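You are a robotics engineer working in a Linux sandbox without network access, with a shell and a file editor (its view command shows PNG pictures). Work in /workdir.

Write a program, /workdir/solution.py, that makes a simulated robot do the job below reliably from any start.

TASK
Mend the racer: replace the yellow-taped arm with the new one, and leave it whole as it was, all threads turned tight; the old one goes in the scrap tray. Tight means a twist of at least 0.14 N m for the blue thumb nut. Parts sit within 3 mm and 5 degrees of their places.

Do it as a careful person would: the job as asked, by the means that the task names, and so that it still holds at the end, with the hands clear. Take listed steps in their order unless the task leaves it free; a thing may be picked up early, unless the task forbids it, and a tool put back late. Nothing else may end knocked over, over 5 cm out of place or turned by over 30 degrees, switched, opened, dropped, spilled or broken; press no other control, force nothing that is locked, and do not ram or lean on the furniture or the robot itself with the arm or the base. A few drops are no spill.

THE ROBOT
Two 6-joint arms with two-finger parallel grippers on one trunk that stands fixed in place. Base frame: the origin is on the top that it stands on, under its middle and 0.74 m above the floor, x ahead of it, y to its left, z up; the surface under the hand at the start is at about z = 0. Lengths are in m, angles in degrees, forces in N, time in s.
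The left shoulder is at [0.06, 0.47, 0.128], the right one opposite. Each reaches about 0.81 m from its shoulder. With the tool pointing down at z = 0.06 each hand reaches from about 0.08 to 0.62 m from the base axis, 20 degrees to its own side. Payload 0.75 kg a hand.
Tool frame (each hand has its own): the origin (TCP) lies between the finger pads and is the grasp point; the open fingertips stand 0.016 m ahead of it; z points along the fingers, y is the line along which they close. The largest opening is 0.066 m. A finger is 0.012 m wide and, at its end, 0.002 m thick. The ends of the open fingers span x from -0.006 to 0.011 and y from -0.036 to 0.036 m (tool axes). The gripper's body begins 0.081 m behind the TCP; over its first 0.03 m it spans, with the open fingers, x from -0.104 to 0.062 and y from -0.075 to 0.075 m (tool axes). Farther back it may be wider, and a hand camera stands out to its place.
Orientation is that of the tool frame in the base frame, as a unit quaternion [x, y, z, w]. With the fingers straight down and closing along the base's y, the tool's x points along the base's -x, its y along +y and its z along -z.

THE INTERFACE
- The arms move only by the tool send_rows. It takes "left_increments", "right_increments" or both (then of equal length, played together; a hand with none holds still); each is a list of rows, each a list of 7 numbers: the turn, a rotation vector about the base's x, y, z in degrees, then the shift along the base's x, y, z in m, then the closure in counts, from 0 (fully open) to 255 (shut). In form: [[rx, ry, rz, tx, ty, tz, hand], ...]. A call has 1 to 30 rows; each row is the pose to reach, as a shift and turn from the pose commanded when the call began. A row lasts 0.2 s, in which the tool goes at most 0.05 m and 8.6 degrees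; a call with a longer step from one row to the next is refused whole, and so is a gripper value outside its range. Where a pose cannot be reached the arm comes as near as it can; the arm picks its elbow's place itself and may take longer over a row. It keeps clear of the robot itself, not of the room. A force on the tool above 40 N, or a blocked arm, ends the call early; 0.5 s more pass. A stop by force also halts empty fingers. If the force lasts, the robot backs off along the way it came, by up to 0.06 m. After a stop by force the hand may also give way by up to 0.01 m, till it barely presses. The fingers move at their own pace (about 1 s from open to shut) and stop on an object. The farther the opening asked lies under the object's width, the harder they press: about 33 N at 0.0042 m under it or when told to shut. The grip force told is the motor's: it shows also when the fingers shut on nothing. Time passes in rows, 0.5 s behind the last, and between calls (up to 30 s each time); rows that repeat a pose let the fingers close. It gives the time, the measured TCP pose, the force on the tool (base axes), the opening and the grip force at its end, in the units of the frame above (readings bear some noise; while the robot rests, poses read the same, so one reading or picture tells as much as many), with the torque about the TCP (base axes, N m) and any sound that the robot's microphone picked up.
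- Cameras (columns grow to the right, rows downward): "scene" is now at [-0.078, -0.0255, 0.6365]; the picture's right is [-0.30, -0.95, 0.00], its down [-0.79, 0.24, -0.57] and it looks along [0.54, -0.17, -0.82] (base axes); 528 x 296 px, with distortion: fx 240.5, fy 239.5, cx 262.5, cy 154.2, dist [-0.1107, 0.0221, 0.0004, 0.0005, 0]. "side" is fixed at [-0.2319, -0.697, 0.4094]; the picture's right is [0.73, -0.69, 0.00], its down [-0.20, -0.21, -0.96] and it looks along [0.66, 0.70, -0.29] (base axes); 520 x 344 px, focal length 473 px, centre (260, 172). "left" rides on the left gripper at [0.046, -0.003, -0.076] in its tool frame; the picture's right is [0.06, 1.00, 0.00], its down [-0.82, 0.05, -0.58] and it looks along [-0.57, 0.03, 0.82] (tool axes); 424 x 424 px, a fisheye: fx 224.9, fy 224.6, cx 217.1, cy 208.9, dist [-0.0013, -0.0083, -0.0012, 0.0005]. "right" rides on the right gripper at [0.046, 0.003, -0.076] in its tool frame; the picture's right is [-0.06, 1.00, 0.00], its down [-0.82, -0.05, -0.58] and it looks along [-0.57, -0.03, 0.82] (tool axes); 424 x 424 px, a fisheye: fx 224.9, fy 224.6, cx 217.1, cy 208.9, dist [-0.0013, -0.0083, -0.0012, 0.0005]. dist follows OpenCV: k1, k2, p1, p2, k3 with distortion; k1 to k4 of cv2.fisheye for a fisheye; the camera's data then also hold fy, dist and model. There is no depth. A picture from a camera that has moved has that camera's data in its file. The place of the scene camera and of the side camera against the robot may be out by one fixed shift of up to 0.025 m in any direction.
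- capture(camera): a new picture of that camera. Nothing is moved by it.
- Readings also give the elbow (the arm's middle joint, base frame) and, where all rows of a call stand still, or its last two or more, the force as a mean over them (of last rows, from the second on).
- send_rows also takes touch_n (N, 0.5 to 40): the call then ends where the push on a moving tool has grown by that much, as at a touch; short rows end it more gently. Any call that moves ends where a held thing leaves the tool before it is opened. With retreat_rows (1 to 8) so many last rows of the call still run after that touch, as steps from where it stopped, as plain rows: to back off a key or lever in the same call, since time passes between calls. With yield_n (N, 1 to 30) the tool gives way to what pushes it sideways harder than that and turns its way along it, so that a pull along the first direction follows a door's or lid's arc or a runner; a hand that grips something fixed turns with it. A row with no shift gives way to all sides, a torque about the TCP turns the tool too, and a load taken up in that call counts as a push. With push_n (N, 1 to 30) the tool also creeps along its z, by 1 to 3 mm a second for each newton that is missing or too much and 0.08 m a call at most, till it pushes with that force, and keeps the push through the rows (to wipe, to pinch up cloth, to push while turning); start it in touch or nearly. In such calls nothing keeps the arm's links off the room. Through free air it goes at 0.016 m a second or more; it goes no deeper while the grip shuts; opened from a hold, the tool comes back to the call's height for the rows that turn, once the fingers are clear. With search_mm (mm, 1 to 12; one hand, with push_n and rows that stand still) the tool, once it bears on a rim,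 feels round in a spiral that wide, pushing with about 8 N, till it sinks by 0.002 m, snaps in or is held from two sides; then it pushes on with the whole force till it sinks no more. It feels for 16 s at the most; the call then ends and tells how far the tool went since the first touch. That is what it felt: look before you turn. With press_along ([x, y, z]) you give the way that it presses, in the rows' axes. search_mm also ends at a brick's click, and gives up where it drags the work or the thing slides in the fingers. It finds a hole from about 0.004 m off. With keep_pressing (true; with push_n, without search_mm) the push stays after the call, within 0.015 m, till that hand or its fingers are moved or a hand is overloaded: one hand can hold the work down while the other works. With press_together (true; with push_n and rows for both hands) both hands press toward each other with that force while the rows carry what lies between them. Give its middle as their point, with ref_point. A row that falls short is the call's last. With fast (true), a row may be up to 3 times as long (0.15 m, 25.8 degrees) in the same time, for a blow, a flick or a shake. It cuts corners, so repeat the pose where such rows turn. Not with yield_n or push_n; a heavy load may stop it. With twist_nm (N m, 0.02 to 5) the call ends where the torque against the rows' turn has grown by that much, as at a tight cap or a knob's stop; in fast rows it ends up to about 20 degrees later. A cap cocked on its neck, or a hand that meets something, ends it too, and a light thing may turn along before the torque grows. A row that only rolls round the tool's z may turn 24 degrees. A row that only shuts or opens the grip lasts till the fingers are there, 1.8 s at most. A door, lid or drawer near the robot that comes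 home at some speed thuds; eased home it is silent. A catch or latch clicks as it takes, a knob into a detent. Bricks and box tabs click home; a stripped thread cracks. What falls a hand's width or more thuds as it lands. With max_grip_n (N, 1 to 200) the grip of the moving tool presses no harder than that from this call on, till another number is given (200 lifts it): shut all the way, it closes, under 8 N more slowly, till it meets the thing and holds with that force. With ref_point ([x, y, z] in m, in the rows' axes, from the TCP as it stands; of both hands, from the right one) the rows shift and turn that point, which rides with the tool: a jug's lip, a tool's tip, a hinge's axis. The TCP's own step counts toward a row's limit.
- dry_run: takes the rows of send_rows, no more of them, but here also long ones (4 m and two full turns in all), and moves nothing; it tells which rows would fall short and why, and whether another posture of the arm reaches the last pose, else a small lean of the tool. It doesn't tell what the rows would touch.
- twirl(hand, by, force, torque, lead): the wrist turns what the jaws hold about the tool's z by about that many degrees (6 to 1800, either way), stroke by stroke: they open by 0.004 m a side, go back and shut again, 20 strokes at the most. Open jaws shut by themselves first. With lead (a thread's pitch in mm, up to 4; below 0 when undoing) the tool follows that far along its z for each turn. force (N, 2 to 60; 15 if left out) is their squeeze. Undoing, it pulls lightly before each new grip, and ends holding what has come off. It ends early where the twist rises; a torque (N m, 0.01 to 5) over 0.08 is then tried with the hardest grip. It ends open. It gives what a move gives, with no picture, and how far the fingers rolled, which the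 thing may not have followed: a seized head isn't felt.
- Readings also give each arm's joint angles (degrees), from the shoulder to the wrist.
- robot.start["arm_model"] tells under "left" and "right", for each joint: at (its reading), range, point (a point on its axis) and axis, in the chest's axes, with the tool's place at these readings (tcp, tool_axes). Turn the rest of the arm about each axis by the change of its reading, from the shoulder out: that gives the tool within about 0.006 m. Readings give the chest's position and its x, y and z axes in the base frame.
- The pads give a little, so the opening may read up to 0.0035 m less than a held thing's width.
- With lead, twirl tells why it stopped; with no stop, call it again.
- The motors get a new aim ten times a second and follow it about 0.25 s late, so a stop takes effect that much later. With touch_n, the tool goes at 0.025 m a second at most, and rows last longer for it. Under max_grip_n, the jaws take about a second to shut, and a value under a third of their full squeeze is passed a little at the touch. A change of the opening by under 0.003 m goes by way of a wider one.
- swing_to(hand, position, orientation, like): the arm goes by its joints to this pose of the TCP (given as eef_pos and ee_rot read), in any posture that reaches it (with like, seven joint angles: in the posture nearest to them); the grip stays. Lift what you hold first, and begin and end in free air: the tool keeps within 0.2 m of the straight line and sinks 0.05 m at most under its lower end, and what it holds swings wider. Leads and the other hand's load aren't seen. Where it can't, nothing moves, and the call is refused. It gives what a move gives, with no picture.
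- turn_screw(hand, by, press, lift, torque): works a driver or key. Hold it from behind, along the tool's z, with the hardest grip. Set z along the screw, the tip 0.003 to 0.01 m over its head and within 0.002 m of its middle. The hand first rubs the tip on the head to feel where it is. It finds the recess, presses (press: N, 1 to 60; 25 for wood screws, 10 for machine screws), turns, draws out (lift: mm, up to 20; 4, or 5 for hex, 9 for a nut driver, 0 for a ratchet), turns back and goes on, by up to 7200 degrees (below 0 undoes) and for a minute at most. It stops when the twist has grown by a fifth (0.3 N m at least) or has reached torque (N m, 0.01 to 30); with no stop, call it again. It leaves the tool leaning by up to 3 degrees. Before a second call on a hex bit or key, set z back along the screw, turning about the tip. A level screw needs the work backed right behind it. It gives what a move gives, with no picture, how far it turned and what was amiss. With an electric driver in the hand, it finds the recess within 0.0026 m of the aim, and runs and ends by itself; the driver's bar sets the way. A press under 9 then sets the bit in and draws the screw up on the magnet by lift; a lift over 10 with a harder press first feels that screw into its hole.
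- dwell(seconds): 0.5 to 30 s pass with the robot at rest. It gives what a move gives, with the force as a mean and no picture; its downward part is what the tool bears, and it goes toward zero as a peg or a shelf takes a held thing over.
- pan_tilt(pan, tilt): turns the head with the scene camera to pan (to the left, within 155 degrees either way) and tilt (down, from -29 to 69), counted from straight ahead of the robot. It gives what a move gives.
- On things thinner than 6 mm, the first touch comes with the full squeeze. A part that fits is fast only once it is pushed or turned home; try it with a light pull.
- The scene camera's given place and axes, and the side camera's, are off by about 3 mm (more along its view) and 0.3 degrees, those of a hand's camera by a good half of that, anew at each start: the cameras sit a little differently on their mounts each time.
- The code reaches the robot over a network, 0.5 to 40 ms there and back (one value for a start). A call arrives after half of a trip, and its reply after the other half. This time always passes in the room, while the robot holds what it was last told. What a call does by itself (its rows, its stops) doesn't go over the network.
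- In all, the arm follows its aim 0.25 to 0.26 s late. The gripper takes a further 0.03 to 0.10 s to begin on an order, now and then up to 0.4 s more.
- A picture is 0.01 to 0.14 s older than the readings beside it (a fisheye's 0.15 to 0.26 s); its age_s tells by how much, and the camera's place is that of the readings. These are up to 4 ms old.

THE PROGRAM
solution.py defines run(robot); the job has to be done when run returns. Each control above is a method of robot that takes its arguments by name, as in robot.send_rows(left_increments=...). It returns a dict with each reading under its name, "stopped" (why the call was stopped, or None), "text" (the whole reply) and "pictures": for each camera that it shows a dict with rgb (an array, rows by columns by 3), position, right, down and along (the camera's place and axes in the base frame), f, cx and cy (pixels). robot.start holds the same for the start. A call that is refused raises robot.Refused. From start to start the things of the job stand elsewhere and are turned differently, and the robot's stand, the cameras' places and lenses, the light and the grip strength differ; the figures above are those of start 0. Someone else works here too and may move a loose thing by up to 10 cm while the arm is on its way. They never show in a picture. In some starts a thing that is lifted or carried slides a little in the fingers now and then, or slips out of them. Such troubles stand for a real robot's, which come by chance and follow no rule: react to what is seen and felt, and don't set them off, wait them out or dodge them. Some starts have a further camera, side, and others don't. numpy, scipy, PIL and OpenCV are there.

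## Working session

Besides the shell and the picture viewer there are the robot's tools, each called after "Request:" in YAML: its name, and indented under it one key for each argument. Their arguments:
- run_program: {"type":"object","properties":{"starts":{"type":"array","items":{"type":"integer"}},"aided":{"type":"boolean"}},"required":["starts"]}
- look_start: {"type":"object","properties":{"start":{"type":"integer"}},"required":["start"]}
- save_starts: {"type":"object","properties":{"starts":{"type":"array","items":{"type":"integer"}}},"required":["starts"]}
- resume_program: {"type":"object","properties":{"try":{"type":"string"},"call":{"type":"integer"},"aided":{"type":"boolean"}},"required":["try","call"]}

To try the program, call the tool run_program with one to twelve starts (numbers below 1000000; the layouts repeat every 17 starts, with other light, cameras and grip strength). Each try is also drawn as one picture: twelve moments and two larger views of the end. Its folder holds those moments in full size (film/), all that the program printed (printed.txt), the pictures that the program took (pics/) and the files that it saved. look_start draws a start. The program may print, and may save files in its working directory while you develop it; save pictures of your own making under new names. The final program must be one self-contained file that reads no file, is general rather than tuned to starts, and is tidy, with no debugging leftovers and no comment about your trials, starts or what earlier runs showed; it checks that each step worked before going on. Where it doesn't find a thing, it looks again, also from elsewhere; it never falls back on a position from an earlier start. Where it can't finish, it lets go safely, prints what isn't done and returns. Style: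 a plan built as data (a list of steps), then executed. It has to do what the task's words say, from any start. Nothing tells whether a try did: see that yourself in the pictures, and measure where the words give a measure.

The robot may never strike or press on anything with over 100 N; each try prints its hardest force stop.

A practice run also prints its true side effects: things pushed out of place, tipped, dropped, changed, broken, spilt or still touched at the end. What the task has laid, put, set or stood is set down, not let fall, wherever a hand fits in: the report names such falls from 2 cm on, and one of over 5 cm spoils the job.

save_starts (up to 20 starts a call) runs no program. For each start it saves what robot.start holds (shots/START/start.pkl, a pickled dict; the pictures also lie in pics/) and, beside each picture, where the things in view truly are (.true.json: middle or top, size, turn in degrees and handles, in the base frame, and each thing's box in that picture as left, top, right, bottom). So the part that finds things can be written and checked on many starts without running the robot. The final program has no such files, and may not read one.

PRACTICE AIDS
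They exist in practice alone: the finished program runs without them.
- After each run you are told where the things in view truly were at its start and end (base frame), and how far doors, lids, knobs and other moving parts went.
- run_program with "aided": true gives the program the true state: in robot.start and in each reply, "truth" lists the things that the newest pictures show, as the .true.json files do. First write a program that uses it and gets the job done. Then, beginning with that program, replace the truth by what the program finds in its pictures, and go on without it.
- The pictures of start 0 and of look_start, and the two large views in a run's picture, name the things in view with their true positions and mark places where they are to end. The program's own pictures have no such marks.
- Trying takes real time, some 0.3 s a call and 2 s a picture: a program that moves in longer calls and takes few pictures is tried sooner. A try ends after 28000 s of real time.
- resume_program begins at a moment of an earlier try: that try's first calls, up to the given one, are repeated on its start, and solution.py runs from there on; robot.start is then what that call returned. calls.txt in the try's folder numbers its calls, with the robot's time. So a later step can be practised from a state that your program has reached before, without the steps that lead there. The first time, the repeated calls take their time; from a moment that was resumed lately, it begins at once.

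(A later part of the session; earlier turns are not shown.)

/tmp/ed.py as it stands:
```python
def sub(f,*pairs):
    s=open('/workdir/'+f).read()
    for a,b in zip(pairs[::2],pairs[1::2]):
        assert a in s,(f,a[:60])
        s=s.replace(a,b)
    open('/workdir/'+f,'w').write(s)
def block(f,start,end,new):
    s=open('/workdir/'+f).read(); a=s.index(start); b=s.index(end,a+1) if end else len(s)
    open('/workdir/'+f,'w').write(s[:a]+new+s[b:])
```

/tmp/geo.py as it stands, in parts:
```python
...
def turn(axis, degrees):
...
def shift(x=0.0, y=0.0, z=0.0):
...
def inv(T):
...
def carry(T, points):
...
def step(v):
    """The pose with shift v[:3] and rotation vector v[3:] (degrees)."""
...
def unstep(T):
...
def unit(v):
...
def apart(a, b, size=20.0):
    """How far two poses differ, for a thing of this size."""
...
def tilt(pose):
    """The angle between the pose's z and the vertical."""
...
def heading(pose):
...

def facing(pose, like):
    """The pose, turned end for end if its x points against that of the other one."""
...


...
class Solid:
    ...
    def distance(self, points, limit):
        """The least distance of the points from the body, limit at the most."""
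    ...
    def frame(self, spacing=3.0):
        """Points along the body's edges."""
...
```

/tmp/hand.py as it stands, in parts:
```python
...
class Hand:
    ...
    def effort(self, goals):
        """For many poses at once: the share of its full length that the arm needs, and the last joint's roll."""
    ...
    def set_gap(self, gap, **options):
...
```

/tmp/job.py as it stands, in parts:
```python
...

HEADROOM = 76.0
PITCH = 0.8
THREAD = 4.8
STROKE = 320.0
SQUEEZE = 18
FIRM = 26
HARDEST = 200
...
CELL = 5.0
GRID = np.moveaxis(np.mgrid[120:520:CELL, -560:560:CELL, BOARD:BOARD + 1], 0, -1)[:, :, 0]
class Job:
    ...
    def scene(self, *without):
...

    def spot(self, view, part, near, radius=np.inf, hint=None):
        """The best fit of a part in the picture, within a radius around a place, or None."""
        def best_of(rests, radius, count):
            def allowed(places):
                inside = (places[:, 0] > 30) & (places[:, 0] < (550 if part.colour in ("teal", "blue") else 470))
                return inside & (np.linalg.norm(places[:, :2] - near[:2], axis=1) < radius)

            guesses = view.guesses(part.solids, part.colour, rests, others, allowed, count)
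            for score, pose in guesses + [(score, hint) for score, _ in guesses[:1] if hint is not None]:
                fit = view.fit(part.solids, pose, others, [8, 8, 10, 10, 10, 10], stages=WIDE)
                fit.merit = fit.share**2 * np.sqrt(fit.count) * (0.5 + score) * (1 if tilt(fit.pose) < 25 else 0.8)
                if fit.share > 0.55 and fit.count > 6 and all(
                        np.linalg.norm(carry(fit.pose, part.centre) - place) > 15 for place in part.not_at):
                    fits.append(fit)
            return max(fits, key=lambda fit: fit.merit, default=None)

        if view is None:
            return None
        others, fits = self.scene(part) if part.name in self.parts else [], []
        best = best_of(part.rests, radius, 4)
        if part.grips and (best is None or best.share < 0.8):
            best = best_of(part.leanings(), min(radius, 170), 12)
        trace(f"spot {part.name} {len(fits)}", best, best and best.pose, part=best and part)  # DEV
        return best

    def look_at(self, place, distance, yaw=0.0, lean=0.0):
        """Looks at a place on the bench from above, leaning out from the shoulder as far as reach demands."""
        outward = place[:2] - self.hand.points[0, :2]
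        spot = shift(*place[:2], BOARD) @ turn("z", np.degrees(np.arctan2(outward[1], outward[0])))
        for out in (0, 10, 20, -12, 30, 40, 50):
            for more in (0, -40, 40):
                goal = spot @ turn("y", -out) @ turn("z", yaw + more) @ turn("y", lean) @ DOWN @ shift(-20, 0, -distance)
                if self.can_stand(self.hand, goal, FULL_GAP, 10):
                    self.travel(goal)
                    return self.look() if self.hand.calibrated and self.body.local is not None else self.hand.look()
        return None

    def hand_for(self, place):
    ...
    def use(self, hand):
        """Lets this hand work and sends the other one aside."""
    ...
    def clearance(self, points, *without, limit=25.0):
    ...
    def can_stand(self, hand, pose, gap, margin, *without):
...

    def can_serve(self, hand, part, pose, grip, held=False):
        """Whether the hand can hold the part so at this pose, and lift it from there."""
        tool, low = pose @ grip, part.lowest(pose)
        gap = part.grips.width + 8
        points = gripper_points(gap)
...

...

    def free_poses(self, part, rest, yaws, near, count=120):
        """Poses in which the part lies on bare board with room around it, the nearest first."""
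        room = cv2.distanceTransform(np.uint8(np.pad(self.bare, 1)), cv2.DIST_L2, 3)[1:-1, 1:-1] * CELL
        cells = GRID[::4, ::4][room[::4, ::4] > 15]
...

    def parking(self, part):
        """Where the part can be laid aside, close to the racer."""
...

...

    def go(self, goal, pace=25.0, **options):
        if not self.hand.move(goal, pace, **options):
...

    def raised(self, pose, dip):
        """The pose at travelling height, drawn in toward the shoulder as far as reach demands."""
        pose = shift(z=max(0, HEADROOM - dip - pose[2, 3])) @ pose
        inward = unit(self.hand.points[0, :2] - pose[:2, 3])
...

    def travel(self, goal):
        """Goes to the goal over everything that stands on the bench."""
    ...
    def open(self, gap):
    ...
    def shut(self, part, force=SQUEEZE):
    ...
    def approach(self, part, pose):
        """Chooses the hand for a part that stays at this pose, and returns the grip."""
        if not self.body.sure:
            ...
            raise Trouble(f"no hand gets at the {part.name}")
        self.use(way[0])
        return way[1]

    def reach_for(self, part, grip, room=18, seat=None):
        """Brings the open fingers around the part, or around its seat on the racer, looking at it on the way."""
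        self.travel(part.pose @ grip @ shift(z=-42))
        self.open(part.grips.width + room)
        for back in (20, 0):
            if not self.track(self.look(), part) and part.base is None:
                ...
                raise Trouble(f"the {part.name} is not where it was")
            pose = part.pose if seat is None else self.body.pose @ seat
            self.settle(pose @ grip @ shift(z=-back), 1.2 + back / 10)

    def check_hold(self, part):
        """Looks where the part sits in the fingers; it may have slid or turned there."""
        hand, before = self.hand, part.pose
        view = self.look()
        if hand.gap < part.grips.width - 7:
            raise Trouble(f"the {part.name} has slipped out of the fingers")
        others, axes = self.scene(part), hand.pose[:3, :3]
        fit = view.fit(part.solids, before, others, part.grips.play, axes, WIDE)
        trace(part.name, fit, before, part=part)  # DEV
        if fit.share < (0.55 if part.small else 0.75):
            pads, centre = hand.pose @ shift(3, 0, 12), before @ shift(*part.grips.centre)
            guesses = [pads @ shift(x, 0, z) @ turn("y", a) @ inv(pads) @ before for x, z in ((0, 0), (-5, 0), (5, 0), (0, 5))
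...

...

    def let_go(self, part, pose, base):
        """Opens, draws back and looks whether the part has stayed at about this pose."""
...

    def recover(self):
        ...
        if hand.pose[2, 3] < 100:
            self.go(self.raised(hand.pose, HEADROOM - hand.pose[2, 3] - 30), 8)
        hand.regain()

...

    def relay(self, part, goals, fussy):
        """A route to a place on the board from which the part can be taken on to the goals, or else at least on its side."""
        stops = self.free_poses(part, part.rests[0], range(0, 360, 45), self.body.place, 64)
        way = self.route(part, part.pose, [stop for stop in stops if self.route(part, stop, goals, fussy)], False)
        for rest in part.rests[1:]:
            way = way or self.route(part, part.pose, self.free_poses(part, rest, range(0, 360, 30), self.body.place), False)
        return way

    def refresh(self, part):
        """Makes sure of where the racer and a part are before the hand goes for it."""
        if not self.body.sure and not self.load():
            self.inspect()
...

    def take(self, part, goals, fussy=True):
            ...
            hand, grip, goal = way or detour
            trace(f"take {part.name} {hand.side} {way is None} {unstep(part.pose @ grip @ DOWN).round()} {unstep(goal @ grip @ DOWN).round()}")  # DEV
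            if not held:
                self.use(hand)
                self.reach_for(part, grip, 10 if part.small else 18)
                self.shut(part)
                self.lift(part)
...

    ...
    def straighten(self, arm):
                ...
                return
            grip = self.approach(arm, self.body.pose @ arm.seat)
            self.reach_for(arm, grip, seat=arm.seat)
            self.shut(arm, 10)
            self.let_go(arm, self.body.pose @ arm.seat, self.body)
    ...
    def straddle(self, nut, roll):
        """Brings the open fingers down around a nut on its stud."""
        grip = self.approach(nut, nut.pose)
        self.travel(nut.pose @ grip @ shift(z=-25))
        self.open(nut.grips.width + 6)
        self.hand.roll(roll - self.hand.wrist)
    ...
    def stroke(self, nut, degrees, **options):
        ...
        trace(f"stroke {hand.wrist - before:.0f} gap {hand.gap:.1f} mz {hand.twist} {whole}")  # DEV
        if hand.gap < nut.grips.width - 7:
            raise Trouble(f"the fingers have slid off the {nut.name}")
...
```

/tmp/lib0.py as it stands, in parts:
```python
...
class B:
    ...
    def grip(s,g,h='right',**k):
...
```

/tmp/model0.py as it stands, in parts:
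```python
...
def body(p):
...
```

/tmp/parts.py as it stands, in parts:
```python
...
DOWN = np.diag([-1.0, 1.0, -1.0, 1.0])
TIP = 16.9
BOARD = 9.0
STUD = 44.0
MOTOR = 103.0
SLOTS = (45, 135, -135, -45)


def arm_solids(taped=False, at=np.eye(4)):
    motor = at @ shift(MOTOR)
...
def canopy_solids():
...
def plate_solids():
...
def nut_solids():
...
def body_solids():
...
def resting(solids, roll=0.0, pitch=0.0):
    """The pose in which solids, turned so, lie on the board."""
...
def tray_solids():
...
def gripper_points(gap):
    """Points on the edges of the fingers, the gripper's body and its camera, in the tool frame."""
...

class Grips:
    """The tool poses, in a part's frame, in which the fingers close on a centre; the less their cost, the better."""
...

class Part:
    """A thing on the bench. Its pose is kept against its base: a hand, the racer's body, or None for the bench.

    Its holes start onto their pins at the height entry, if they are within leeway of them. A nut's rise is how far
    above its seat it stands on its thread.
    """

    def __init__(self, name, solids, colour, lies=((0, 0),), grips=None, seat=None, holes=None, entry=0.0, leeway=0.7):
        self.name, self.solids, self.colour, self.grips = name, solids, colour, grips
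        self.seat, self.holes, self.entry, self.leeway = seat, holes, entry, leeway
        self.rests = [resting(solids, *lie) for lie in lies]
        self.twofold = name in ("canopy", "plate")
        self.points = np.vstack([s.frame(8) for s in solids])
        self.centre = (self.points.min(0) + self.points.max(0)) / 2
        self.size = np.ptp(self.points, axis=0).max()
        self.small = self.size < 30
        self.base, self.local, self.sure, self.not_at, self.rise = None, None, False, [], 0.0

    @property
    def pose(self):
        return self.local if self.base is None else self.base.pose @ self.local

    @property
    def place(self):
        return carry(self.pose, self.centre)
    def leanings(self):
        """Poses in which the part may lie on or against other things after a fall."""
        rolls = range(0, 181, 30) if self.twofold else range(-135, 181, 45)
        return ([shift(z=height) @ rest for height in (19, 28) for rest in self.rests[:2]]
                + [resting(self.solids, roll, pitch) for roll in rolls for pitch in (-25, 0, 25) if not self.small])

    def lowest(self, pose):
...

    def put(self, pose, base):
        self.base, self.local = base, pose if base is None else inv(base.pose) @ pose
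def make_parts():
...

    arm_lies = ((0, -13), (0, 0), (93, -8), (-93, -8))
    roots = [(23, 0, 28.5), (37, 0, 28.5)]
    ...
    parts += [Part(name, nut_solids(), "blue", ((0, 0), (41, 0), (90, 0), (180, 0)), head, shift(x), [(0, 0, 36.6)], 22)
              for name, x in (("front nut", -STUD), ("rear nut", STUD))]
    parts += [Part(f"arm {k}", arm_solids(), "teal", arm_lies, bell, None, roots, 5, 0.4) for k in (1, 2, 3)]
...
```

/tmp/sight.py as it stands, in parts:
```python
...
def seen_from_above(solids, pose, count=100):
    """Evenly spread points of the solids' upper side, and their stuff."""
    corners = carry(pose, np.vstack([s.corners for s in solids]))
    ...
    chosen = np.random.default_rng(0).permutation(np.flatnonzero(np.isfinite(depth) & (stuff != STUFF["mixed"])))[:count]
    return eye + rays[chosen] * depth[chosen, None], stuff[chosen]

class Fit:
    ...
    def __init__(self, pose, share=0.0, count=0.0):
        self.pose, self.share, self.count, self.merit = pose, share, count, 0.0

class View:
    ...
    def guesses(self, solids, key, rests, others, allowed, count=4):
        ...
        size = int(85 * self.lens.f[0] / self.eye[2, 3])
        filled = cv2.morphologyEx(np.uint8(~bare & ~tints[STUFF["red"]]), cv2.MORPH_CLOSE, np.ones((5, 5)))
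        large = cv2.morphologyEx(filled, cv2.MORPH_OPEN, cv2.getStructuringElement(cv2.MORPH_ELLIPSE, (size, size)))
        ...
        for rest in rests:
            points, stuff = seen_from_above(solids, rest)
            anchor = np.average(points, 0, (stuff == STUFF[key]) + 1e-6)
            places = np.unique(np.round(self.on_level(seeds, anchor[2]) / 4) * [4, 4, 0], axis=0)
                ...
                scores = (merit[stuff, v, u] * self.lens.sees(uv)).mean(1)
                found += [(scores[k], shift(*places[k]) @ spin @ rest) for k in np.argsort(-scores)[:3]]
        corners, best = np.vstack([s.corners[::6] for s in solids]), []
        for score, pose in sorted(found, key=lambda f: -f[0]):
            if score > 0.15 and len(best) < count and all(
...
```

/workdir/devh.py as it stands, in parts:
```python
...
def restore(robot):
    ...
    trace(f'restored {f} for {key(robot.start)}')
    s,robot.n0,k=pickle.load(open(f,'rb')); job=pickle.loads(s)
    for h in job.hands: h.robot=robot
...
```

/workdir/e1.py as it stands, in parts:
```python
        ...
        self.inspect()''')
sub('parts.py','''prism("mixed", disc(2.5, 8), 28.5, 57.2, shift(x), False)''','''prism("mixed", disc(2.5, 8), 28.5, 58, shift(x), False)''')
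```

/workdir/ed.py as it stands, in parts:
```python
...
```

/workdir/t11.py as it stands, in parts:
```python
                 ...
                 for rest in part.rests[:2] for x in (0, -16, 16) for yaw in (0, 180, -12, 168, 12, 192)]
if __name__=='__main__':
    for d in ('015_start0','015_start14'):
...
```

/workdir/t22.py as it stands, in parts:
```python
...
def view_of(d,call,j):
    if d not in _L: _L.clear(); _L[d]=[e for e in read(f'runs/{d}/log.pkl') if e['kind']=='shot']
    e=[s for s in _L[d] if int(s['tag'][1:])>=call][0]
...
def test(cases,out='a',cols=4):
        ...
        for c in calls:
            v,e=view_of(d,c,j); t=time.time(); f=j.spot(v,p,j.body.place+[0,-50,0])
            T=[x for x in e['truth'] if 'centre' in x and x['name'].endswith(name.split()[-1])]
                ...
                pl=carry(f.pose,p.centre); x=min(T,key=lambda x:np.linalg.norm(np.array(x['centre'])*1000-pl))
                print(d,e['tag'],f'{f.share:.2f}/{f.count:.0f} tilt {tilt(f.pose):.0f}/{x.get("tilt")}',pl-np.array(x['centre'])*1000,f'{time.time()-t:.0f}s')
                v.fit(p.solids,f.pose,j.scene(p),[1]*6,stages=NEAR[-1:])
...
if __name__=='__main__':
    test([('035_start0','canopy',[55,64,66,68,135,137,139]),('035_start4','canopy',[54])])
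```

View /workdir/v/a.png

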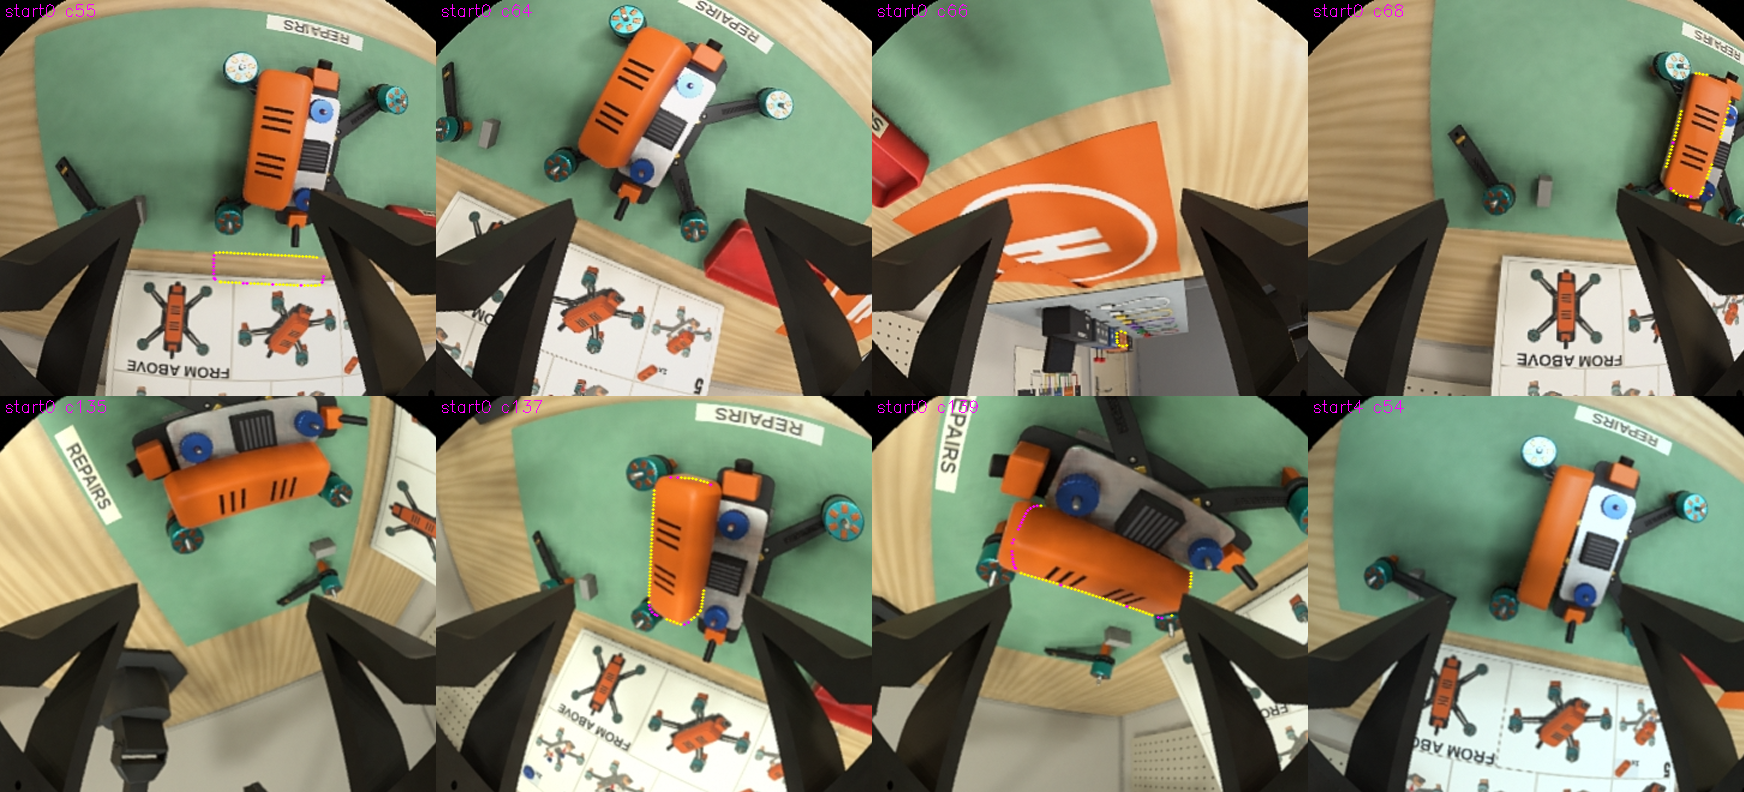

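```bash
cd /workdir && python3 - <<'E'
from ed import *
sub('geo.py','''def facing(pose, like):''','''def righted(pose, point, share=1.0):
    """The pose, turned about a point by this share of the way to upright."""
    axis = unit(np.cross(pose[:3, 2], (0, 0, 1)))
    return shift(*point) @ step(np.r_[0, 0, 0, share * tilt(pose) * axis]) @ shift(*-point) @ pose


def facing(pose, like):''')
block('parts.py','class Grips:','class Part:','''def pinch(at, width, depth, cost=None, headings=(0, 180), inset=3.0):
    """The grips that close on the origin of a frame, along its y turned by each heading. Without a cost they are spare ones."""
    return [(at @ turn("z", h) @ turn("y", lean) @ DOWN @ shift(-inset, 0, depth - TIP), at[:3, 3], width,
             min(cost(h, lean), SPARE / 2) if cost else SPARE) for h in headings for lean in range(-180, 180, 10)]


''')
sub('parts.py','''SLOTS = (45, 135, -135, -45)
''','''SLOTS = (45, 135, -135, -45)
GRIP = [("pose", float, (4, 4)), ("centre", float, 3), ("width", float), ("cost", float)]
SPARE = 120
''')
block('parts.py','class Part:','    @property','''class Part:
    """A thing on the bench. Its pose is kept against its base: a hand, the racer's body, or None for the bench.

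    It rests in one of its lies (roll and pitch), and from each of its tips it sinks to upright. In the fingers it has
    some play. Its holes start onto their pins at the height entry, if they are within leeway of them. A nut's rise is
    how far above its seat it stands on its thread.
    """

    def __init__(self, name, solids, colour, lies=((0, 0),), tips=(), grips=(), play=None,
                 seat=None, holes=None, entry=0.0, leeway=0.7):
        self.name, self.solids, self.colour, self.play = name, solids, colour, play
        self.seat, self.holes, self.entry, self.leeway = seat, holes, entry, leeway
        self.grips = np.array(list(grips), GRIP).view(np.recarray)
        self.grip = self.grips[0] if grips else None
        self.twofold = name in ("canopy", "plate")
        self.points = np.vstack([s.frame(8) for s in solids])
        self.centre = (self.points.min(0) + self.points.max(0)) / 2
        self.size = np.ptp(self.points, axis=0).max()
        self.small = self.size < 30
        self.rests = [resting(solids, *lie) for lie in lies]
        self.tips = [inv(self.sunk(pose)) @ pose for pose in (resting(solids, *tip) for tip in tips)]
        self.base, self.local, self.sure, self.not_at, self.rise = None, None, False, [], 0.0

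''')
sub('parts.py','''    def put(self, pose, base):''','''    def sunk(self, pose, share=1.0):
        """The pose after the part has sunk about its lowest point, this share of the way to upright."""
        points = carry(pose, self.points)
        return righted(pose, points[points[:, 2].argmin()], share)

    def put(self, pose, base):''')
block('parts.py','    arm_lies = ',None,'''    def lying(*place):
        return shift(*place) @ turn("x", 90)

    ends = [(0, -75), (0, 75)]
    shell = dict(
        lies=[(0, 0), (90, 0), (180, 0)], tips=[(-42, 0), (42, 0), *ends], play=[2, 0.5, 3, 1, 2, 1], seat=np.eye(4),
        grips=pinch(shift(z=50), 43.5, 6.5, upright) + [g for x in (-38, 38) for g in pinch(shift(x, 0, 52), 43.5, 5)]
        + [g for x in (-35, 0, 35) for y in (-14, 14) for g in pinch(lying(x, y, 50.5), 27, 7)],
        holes=[(-STUD, 0, 52), (STUD, 0, 52)], entry=6, leeway=1.2)
    clamp = dict(
        lies=[(0, 0), (180, 0)], tips=ends, play=[2, 0.5, 3, 1, 2, 1], seat=np.eye(4),
        grips=pinch(shift(z=42.6), 29.8, 3.6, by_the_sides, (0, 90, 180, 270))
        + [g for x in (-30, 0, 30) for g in pinch(shift(x, 0, 35.5), 43.8, 6)],
        holes=[(-STUD, 0, 34.5), (STUD, 0, 34.5)], entry=24)
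    arm = dict(
        lies=[(0, -13), (0, 0), (93, -8), (-93, -8)], play=[1, 0.5, 2, 1.5, 2, 2],
        grips=pinch(shift(MOTOR, 0, 46.5), 27.4, 6.5, root_in_view, range(-175, 180, 10))
        + [g for x, width in ((42, 16.4), (76, 14)) for g in pinch(shift(x, 0, 31.2), width, 5) + pinch(lying(x, 0, 31.2), 5.6, 5)],
        holes=[(23, 0, 28.5), (37, 0, 28.5)], entry=5, leeway=0.4)
    nut = dict(
        lies=[(0, 0), (41, 0), (90, 0), (180, 0)], play=[0.25, 0.3, 3, 0.3, 0.3, 0.3],
        grips=pinch(shift(z=46), 22.2, 5.5, upright, range(0, 360, 30), 0.7)
        + pinch(shift(z=44.5), 22.2, 2.5, None, range(0, 360, 30)) + pinch(lying(0, 0, 43.3), 13.4, 3),
        holes=[(0, 0, 36.6)], entry=22)
    parts = [Part("body", body_solids(), "orange"), Part("tray", tray_solids(), "red"),
             Part("canopy", canopy_solids(), "orange", **shell), Part("plate", plate_solids(), "silver", **clamp),
             Part("front nut", nut_solids(), "blue", seat=shift(-STUD), **nut),
             Part("rear nut", nut_solids(), "blue", seat=shift(STUD), **nut)]
    parts += [Part(name, arm_solids(taped=name == "old arm"), "teal", **arm)
              for name in ("old arm", "new arm", "arm 1", "arm 2", "arm 3")]
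    return {part.name: part for part in parts}
''')
block('job.py','    def can_serve(','    def free_poses(','''    def headroom(self):
        """The height at which the hand and its load pass over all that is on the bench."""
        tops = [carry(p.pose, p.points)[:, 2].max() for p in self.parts.values() if p.sure and p.base is None]
        return max(HEADROOM, max(tops, default=0) + 10)

    def can_serve(self, hand, part, pose, grip, held=False):
        """Whether the hand can hold the part so at this pose, and lift it from there."""
        tool, low, gap = pose @ grip.pose, part.lowest(pose), grip.width + 8
        points = gripper_points(gap)
        return (carry(tool, points)[:, 2] - 8 * (points[:, 2] < -30)).min() > min(low, BOARD) + 1 \\
            and (held or min(s.distance(carry(grip.pose, points), 5) for s in part.solids) > 0.8) \\
            and self.can_stand(hand, tool, gap, 0.5, part) \\
            and self.can_stand(hand, shift(z=max(HEADROOM - low, 0) + 5) @ tool, gap, 0.5, part)

    def route(self, part, start, goals, fussy):
        """The best hand, grip and goal to take a part from start to one of the goals (the earlier, the better).

        With no start, the part is in the fingers and stays so. A fussy route ends with the grip that suits the part best.
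        """
        held, grips = start is None, part.grips
        if held:
            cost = (grips.cost + (apart(grips.pose, inv(part.local)) / 6) ** 2).min() / 3
            start, grips = part.pose, np.rec.array([(inv(part.local), part.grip.centre, part.grip.width, cost)], GRIP)
        grips = grips[(tilt(start @ grips.pose @ DOWN) < STEEPEST) & (grips.cost < (4 if fussy else np.inf))]
        picks, puts = start @ grips.pose, np.reshape(goals, (-1, 1, 4, 4)) @ grips.pose
        leans = [tilt(poses @ DOWN) for poses in (picks, puts)]
        cost = grips.cost * (1 if fussy else 0.1) + (leans[0] / 25) ** 2 + (leans[1] / 25) ** 2
        cost += 0.03 * np.arange(len(goals))[:, None]
        options = []
        for hand in [self.hand] if held else self.hands:
            stretches, rolls = zip(*(hand.effort(shift(z=20) @ poses) for poses in (picks, puts)))
            total = cost + abs(rolls[1] - rolls[0]) / 60
            total += sum((np.maximum(s - 0.86, 0) / (0.04 if fussy else 0.07)) ** 2 for s in stretches)
            total += sum(np.maximum(abs(roll) - 145, 0) / 5 for roll in rolls)
            total += 2 * (hand is not self.hand) + 2 * (not hand.calibrated)
            fair = (leans[1] < STEEPEST) & (held | (stretches[0] < 1)) & (stretches[1] < 1)
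            options += [(total[g, k], hand, g, k) for g, k in np.argwhere(fair)]
        chances = {}
        for _, hand, g, k in sorted(options, key=lambda option: option[0]):
            if (hand, k) not in chances:
                chances[hand, k] = len(goals) if held else 12 * self.can_serve(hand, part, start, grips[k])
            if chances[hand, k] and self.can_serve(hand, part, goals[g], grips[k], held):
                return hand, grips[k], goals[g]
            chances[hand, k] -= chances[hand, k] > 0
        return None

''')
block('job.py','    def relay(','    def refresh(','''    def relay(self, part, goals, fussy):
        """A route to a stop on the board from which the part gets on to the goals, by as few more stops as can be."""
        stops = [stop for rest in part.rests for stop in self.free_poses(part, rest, range(0, 360, 30), self.body.place, 48)]
        for more in range(3):
            goals = [stop for stop in stops if self.route(part, stop, goals, fussy and not more)]
            goals += [stop @ tip for stop in goals if tilt(stop) < 5 for tip in part.tips]
            if way := self.route(part, part.pose, goals, False):
                return way
        return None

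''')
sub('job.py','HEADROOM = 76.0\n','HEADROOM = 76.0\nSTEEPEST = 58.0\n',
'if part.grips and (best is None','if part.grip is not None and (best is None',
'max(0, HEADROOM - dip - pose[2, 3])','max(0, self.headroom() - dip - pose[2, 3])',
'self.raised(hand.pose, HEADROOM - hand.pose[2, 3] - 30)','self.raised(hand.pose, self.headroom() - hand.pose[2, 3] - 30)',
'''    def go(self, goal,''','''    def holds(self, part):
        return self.hand.gap > max(part.grip.width - 7, 0.8)

    def go(self, goal,''',
'if hand.gap < part.grips.width - 7:','if not self.holds(part):',
'if hand.gap < nut.grips.width - 7:','if not self.holds(nut):',
'part.grips.play','part.play','part.grips.centre','part.grip.centre','part.grips.width','part.grip.width','nut.grips.width','nut.grip.width',
'''        self.use(way[0])
        return way[1]

    def reach_for(self, part, grip, room=18, seat=None):''','''        self.use(way[0])
        part.grip = way[1]

    def reach_for(self, part, seat=None):''',
'"""Chooses the hand for a part that stays at this pose, and returns the grip."""','"""Chooses the hand and the grip for a part that stays at this pose."""',
'''        self.travel(part.pose @ grip @ shift(z=-42))
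        self.open(part.grip.width + room)
''','''        grip, width = part.grip.pose, part.grip.width
        roomy = not part.small and self.clearance(carry(part.pose @ grip, gripper_points(width + 18)), part) > 0.5
        self.travel(part.pose @ grip @ shift(z=-42))
        self.open(width + (18 if roomy else 10))
''',
'''                self.reach_for(part, grip, 10 if part.small else 18)
''','''                part.grip = grip
                self.reach_for(part)
''',
'unstep(part.pose @ grip @ DOWN).round()} {unstep(goal @ grip @ DOWN).round()}','grip.width} {unstep(part.pose @ grip.pose @ DOWN).round()} {unstep(goal @ grip.pose @ DOWN).round()} t{tilt(goal):.0f}',
'''            grip = self.approach(arm, self.body.pose @ arm.seat)
            self.reach_for(arm, grip, seat=arm.seat)''','''            self.approach(arm, self.body.pose @ arm.seat)
            self.reach_for(arm, arm.seat)''',
'''        grip = self.approach(nut, nut.pose)
        self.travel(nut.pose @ grip @ shift(z=-25))''','''        self.approach(nut, nut.pose)
        self.travel(nut.pose @ nut.grip.pose @ shift(z=-25))''',
'''        pose = part.pose
        if tilt(pose) < 25:
''','''        pose = part.pose
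        if part.tips and 30 < tilt(goal) < 85:
            self.lay_flat(part, goal)
            pose = part.sunk(pose)
        if tilt(pose) < 25:
''',
'''    def let_go(self''','''    def lay_flat(self, part, goal):
        """Lowers a long part that stands on its end, so that the board turns it between the pads."""
        tool, centre = goal @ inv(part.local), carry(goal, part.grip.centre)
        if abs(tool[2, 1]) < 0.3:
            self.hand.set_gap(0, max_grip_n=GENTLE)
            for sunk, upright in ((0.35, 0), (0.6, 0.3), (0.85, 0.8)):
                way = carry(part.sunk(goal, sunk), part.grip.centre) - centre
                self.go(shift(*way) @ righted(tool @ DOWN, centre, upright) @ DOWN, 6, learn=False)

    def let_go(self''',
'SQUEEZE = 18\n','GENTLE = 10\nSQUEEZE = 18\n','self.shut(arm, 10)','self.shut(arm, GENTLE)')
E
grep -n "grips\b" job.py | head -20; python3 - <<'E'
import re
s=open('/workdir/t11.py').read()
s=s.replace("    job=pickle.loads(","    import parts; parts.Grips=type('Grips',(),{})\n    job=pickle.loads(")
open('/workdir/t11.py','w').write(s)
E
cat > t21.py <<'E'
from t11 import *
from devh import read
import collections, job as J
J.trace=lambda *a,**k:None
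def lastfit(d,call,n):
    S=[e for e in read(f'runs/{d}/log.pkl') if e['kind']=='shot']; F=read(f'runs/{d}/fits.pkl')
    i=[k for k,s in enumerate(S) if int(s['tag'][1:])>=call][0]
    return max([x for x in F if x['idx']==i and x['n']==n],key=lambda x:x['share']**2*np.sqrt(x['count']))['pose']
def chain(j,p,goals,fussy):
    for _ in range(5):
        t=time.time(); G=goals(); way=j.route(p,p.pose,G,fussy); w=way or j.relay(p,G,fussy)
        if not w: print('  NONE',f'{time.time()-t:.0f}s'); return False
        h,g,goal=w
        print('  ',h.side,g.width,g.centre,f'lean {tilt(p.pose@g.pose@DOWN):.0f} -> {tilt(goal@g.pose@DOWN):.0f} tilt {tilt(goal):.0f} at',carry(goal,p.centre),f'{time.time()-t:.0f}s')
        if way: return True
        p.put(p.sunk(goal) if p.tips and 30<tilt(goal)<85 else goal,None)
if __name__=='__main__':
  for d,name,call in (('035_start14','front nut',169),('035_start7','rear nut',213),('035_start3','old arm',297),('035_start2','new arm',384),('035_start4','canopy',113),('035_start10','canopy',53)):
    j=ck(d,-1); p=j.parts[name]; pose=lastfit(d,call,len(p.solids)); p.put(pose,None)
    print(d,name,p.place,tilt(pose))
    if name=='old arm': chain(j,p,lambda:tray_goals(j,p),False)
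    elif name=='new arm': chain(j,p,lambda:[j.body.pose@p.seat],True)
    else: chain(j,p,lambda:j.parking(p),False)
E
python3 t21.py
```

```text
305:        held, grips = start is None, part.grips
307:            cost = (grips.cost + (apart(grips.pose, inv(part.local)) / 6) ** 2).min() / 3
308:            start, grips = part.pose, np.rec.array([(inv(part.local), part.grip.centre, part.grip.width, cost)], GRIP)
309:        grips = grips[(tilt(start @ grips.pose @ DOWN) < STEEPEST) & (grips.cost < (4 if fussy else np.inf))]
310:        picks, puts = start @ grips.pose, np.reshape(goals, (-1, 1, 4, 4)) @ grips.pose
312:        cost = grips.cost * (1 if fussy else 0.1) + (leans[0] / 25) ** 2 + (leans[1] / 25) ** 2
326:                chances[hand, k] = len(goals) if held else 12 * self.can_serve(hand, part, start, grips[k])
327:            if chances[hand, k] and self.can_serve(hand, part, goals[g], grips[k], held):
328:                return hand, grips[k], goals[g]
035_start14 front nut [328.3  85.1  18.3] 179.9675136463436
  NONE 52s
035_start7 rear nut [316.6 -75.   23.7] 89.98616945876775
   right 22.2 [ 0.  0. 46.] lean 20 -> 20 tilt 90 at [300.   80.   19.9] 23s
   left 22.2 [ 0.   0.  44.5] lean 50 -> 40 tilt 0 at [300.   80.   15.7] 1s
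035_start3 old arm [ 271.9 -144.1   38.1] 90.99331673922582
   right 5.6 [42.   0.  31.2] lean 12 -> 18 tilt 93 at [ 260.  -380.    24.1] 6s
   right 27.4 [103.    0.   46.5] lean 34 -> 57 tilt 13 at [420.6  64.1  33.1] 0s
035_start2 new arm [ 338.8 -142.3   20.6] 95.87502518267182
   right 5.6 [42.   0.  31.2] lean 13 -> 18 tilt 93 at [260.   80.   24.1] 29s
   left 27.4 [103.    0.   46.5] lean 46 -> 46 tilt 13 at [260.   80.   29.1] 5s
   right 27.4 [103.    0.   46.5] lean 17 -> 30 tilt 0 at [ 288.2 -117.7   35.8] 0s
035_start4 canopy [325.2 -70.4  46.8] 92.97865239342741
   right 27.0 [-35.   14.   50.5] lean 10 -> 49 tilt 42 at [ 307.4 -172.8   33.9] 7s
   right 43.5 [ 0.  0. 50.] lean 0 -> 0 tilt 0 at [ 300.  -160.    22.6] 1s
035_start10 canopy [ 339.5 -220.2   18.9] 176.14973777015152
   right 43.5 [ 0.  0. 50.] lean 49 -> 55 tilt 75 at [ 378.9 -220.    72.2] 8s
   right 43.5 [ 0.  0. 50.] lean 0 -> 0 tilt 0 at [ 340.  -220.    22.6] 1s
```

```bash
cd /workdir && python3 - <<'E'
from ed import *
sub('parts.py','''        + pinch(shift(z=44.5), 22.2, 2.5, None, range(0, 360, 30)) + pinch(lying(0, 0, 43.3), 13.4, 3),''',
'''        + [g for z in (41, 47.5) for g in pinch(shift(z=z), 22.2, 5, None, range(0, 360, 30))] + pinch(lying(0, 0, 43.3), 13.4, 3),''')
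block('job.py','''        options = []
        for hand in [self.hand] if held''','    def free_poses(','''        hands, totals = [self.hand] if held else self.hands, []
        for hand in hands:
            stretches, rolls = zip(*(hand.effort(shift(z=20) @ poses) for poses in (picks, puts)))
            total = cost + abs(rolls[1] - rolls[0]) / 60
            total += sum((np.maximum(s - 0.86, 0) / (0.04 if fussy else 0.07)) ** 2 for s in stretches)
            total += sum(np.maximum(abs(roll) - 145, 0) / 5 for roll in rolls)
            total += 2 * (hand is not self.hand) + 2 * (not hand.calibrated)
            totals.append(np.where((leans[1] < STEEPEST) & (held | (stretches[0] < 1)) & (stretches[1] < 1), total, np.inf))
        order, chances = np.argsort(totals, axis=None)[:np.isfinite(totals).sum()], {}
        for h, g, k in zip(*np.unravel_index(order, np.shape(totals))):
            if (h, k) not in chances:
                chances[h, k] = len(goals) if held else 12 * self.can_serve(hands[h], part, start, grips[k])
            if chances[h, k] > 0 and self.can_serve(hands[h], part, goals[g], grips[k], held):
                return hands[h], grips[k], goals[g]
            chances[h, k] -= 1
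        return None

''')
E
python3 t21.py; cat > t23.py <<'E'
from t21 import *
j=ck('035_start3',-1)
print(j.bare.shape)
im=np.uint8(j.bare)*120; im=cv2.cvtColor(im,cv2.COLOR_GRAY2BGR); im=cv2.resize(im,None,fx=5,fy=5,interpolation=0)
for p in j.parts.values():
    if p.local is not None:
        for q in carry(p.pose,p.points): cv2.circle(im,(int(q[1]+560),int(q[0]-120)),1,(0,255,255),-1)
cv2.imwrite('v/a.png',im)
E
python3 t23.py
```

```text
035_start14 front nut [328.3  85.1  18.3] 179.9675136463436
   left 22.2 [ 0.  0. 41.] lean 0 -> 0 tilt 180 at [340.  120.   15.8] 38s
   left 22.2 [ 0.  0. 41.] lean 40 -> 50 tilt 90 at [320.  120.   19.9] 21s
   right 22.2 [ 0.   0.  47.5] lean 40 -> 50 tilt 0 at [340.  140.   15.7] 1s
035_start7 rear nut [316.6 -75.   23.7] 89.98616945876775
   right 22.2 [ 0.  0. 46.] lean 20 -> 20 tilt 90 at [300.   80.   19.9] 28s
   left 22.2 [ 0.   0.  47.5] lean 50 -> 40 tilt 0 at [300.   80.   15.7] 1s
035_start3 old arm [ 271.9 -144.1   38.1] 90.99331673922582
   right 5.6 [42.   0.  31.2] lean 12 -> 18 tilt 93 at [ 260.  -380.    24.1] 10s
   right 27.4 [103.    0.   46.5] lean 34 -> 57 tilt 13 at [420.6  64.1  33.1] 0s
035_start2 new arm [ 338.8 -142.3   20.6] 95.87502518267182
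   right 5.6 [42.   0.  31.2] lean 13 -> 18 tilt 93 at [260.   80.   24.1] 24s
   left 27.4 [103.    0.   46.5] lean 46 -> 46 tilt 13 at [260.   80.   29.1] 6s
   right 27.4 [103.    0.   46.5] lean 17 -> 30 tilt 0 at [ 288.2 -117.7   35.8] 0s
035_start4 canopy [325.2 -70.4  46.8] 92.97865239342741
   right 27.0 [-35.   14.   50.5] lean 10 -> 49 tilt 42 at [ 307.4 -172.8   33.9] 7s
   right 43.5 [ 0.  0. 50.] lean 0 -> 0 tilt 0 at [ 300.  -160.    22.6] 1s
035_start10 canopy [ 339.5 -220.2   18.9] 176.14973777015152
   right 43.5 [ 0.  0. 50.] lean 49 -> 55 tilt 75 at [ 378.9 -220.    72.2] 9s
   right 43.5 [ 0.  0. 50.] lean 0 -> 0 tilt 0 at [ 340.  -220.    22.6] 1s
(80, 224)
```

View /workdir/v/a.png

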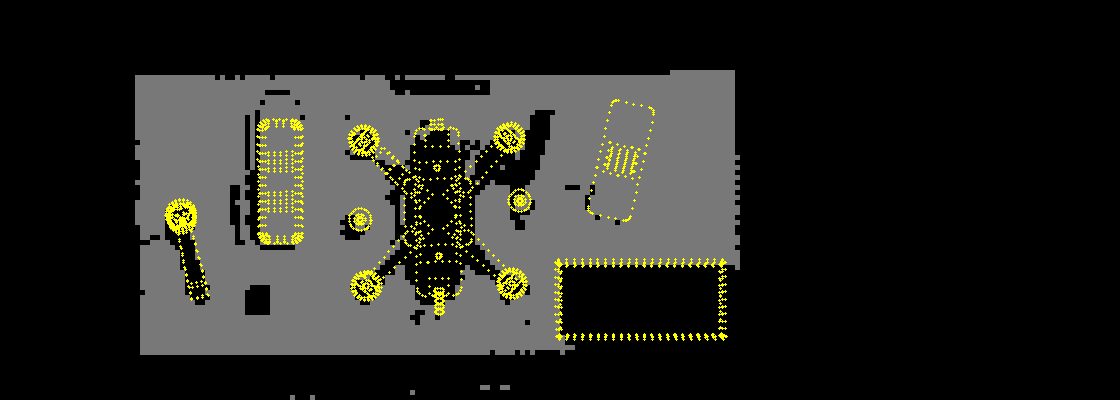

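```bash
cd /workdir && python3 - <<'E'
from ed import *
block('job.py','''        room = cv2.distanceTransform''','    def parking(','''        bare = cv2.morphologyEx(np.uint8(self.bare), cv2.MORPH_CLOSE, np.ones((3, 3)))
        room = cv2.distanceTransform(np.pad(bare, 1), cv2.DIST_L2, 3)[1:-1, 1:-1] * CELL
        cells = GRID[::4, ::4][room[::4, ::4] > 15]
        poses = []
        for least, most in ((32, np.inf), (20, 32), (10, 20)):
            for cell in cells[np.argsort(np.linalg.norm(cells - near, axis=1))]:
                for yaw in yaws if len(poses) < count else ():
                    pose = turn("z", yaw) @ rest
                    pose = shift(*(cell - carry(pose, part.centre))[:2]) @ pose
                    points = carry(pose, part.points)
                    i, j = np.clip(np.round((points - GRID[0, 0])[:, :2] / CELL).astype(int), 0, np.array(room.shape) - 1).T
                    edge = 2.5 * room[i, j].min()
                    if edge > least and least <= min(edge, self.clearance(points, part, limit=32)) < most:
                        poses.append(pose)
        return poses

''')
sub('sight.py','np.uint8(~bare & ~tints[STUFF["red"]])','np.uint8(~bare & ~tints[STUFF["red"]] & (known == 0))',
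'''    return eye + rays[chosen] * depth[chosen, None], stuff[chosen]''','''    area = np.isfinite(depth).mean() * np.ptp(corners, axis=0)[:2].prod()
    return eye + rays[chosen] * depth[chosen, None], stuff[chosen], area''',
'"""Evenly spread points of the solids\' upper side, and their stuff."""','"""Evenly spread points of the solids\' upper side, their stuff, and that side\'s area."""',
'''            points, stuff = seen_from_above(solids, rest)
''','''            points, stuff, area = seen_from_above(solids, rest)
''',
'''                found += [(scores[k], shift(*places[k]) @ spin @ rest) for k in np.argsort(-scores)[:3]]''',
'''                size = np.sqrt(area) / (self.eye[2, 3] - anchor[2])
                found += [(scores[k] * size, scores[k], shift(*places[k]) @ spin @ rest) for k in np.argsort(-scores)[:3]]''',
'for score, pose in sorted(found','for _, score, pose in sorted(found')
sub('parts.py','''        rolls = range(0, 181, 30) if self.twofold else range(-135, 181, 45)
        return ([shift(z=height) @ rest for height in (19, 28) for rest in self.rests[:2]]
                + [resting(self.solids, roll, pitch) for roll in rolls for pitch in (-25, 0, 25) if not self.small])''',
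'''        rolls = range(0, 181, 30) if self.twofold else range(-135, 181, 45)
        lies = self.rests if self.small else [resting(self.solids, roll) for roll in rolls]
        return ([shift(z=height) @ lie for height in (0, 24) for lie in lies]
                + [resting(self.solids, roll, pitch) for roll in rolls for pitch in (-25, 25) if not self.small])''')
block('job.py','    def spot(','    def look_at(','''    def spot(self, view, part, near, radius=np.inf, hint=None):
        """The best fit of a part in the picture, within a radius around a place, or None. A hint makes the search thorough."""
        def weigh(pose, score):
            fit = view.fit(part.solids, pose, others, [8, 8, 10, 10, 10, 10], stages=WIDE)
            place, points = carry(fit.pose, part.centre), carry(fit.pose, part.points)
            sunk = max(-min(points[:, 2].min(), self.clearance(points, part, limit=0) if others else 0), 0)
            fit.score = score
            fit.merit = fit.share**2 * np.sqrt(fit.count) * (0.5 + score) * (1 if tilt(fit.pose) < 25 else 0.8) / (1 + (sunk / 15) ** 2)
            if fit.share > 0.55 and fit.count > (6 if part.small else 20) and all(np.linalg.norm(place - p) > 15 for p in part.not_at):
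                fits.append(fit)

        def search(rests, radius, count):
            def allowed(places):
                inside = (places[:, 0] > 30) & (places[:, 0] < (550 if part.colour in ("teal", "blue") else 470))
                return inside & (np.linalg.norm(places[:, :2] - near[:2], axis=1) < radius)

            guesses = view.guesses(part.solids, part.colour, rests, others, allowed, count)
            for score, pose in guesses + [(score, hint) for score, _ in guesses[:1] if hint is not None]:
                weigh(pose, score)

        def best():
            return max(fits, key=lambda fit: fit.merit, default=None)

        if view is None:
            return None
        others, fits = self.scene(part) if part.name in self.parts else [], []
        search(part.rests, radius, 4)
        if len(part.grips) and (hint is not None or not fits or best().share < 0.8):
            search(part.leanings(), min(radius, 170), 16)
            if fit := not part.small and best():
                centre = fit.pose @ shift(*part.centre)
                for roll in (-30, -15, 15, 30, 90, 150, 180, 210, 270):
                    weigh(centre @ turn("x", roll) @ shift(*-part.centre), fit.score)
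        trace(f"spot {part.name} {len(fits)}", best(), best() and best().pose, part=best() and part)  # DEV
        return best()

''')
sub('sight.py','self.pose, self.share, self.count, self.merit = pose, share, count, 0.0','self.pose, self.share, self.count, self.score, self.merit = pose, share, count, 0.0, 0.0')
E
sed -i "s/f=j.spot(v,p,j.body.place+\[0,-50,0\])/f=j.spot(v,p,j.body.place+[0,-50,0],170,HINT)/; s/^_L={}/_L={}; HINT=shift(900,0,0)/" t22.py; python3 t22.py
```

```text
035_start0 c55 0.98/164 tilt 19/20 [ 6.73 -6.43 -0.14] 21s
035_start0 c64 0.97/169 tilt 15/20 [ 6.15 -6.41  1.07] 24s
035_start0 c66 None 1s
035_start0 c68 1.00/123 tilt 21/20 [ 6.   -6.51  0.17] 19s
035_start0 c135 0.97/144 tilt 22/20 [-2.4   2.92 -2.97] 21s
035_start0 c137 0.97/156 tilt 20/20 [-2.27  0.95 -2.03] 26s
035_start0 c139 0.87/111 tilt 22/20 [-0.54  2.74 -1.06] 24s
035_start4 c54 0.97/74 tilt 94/93 [ 0.35  0.31 -2.58] 15s
```

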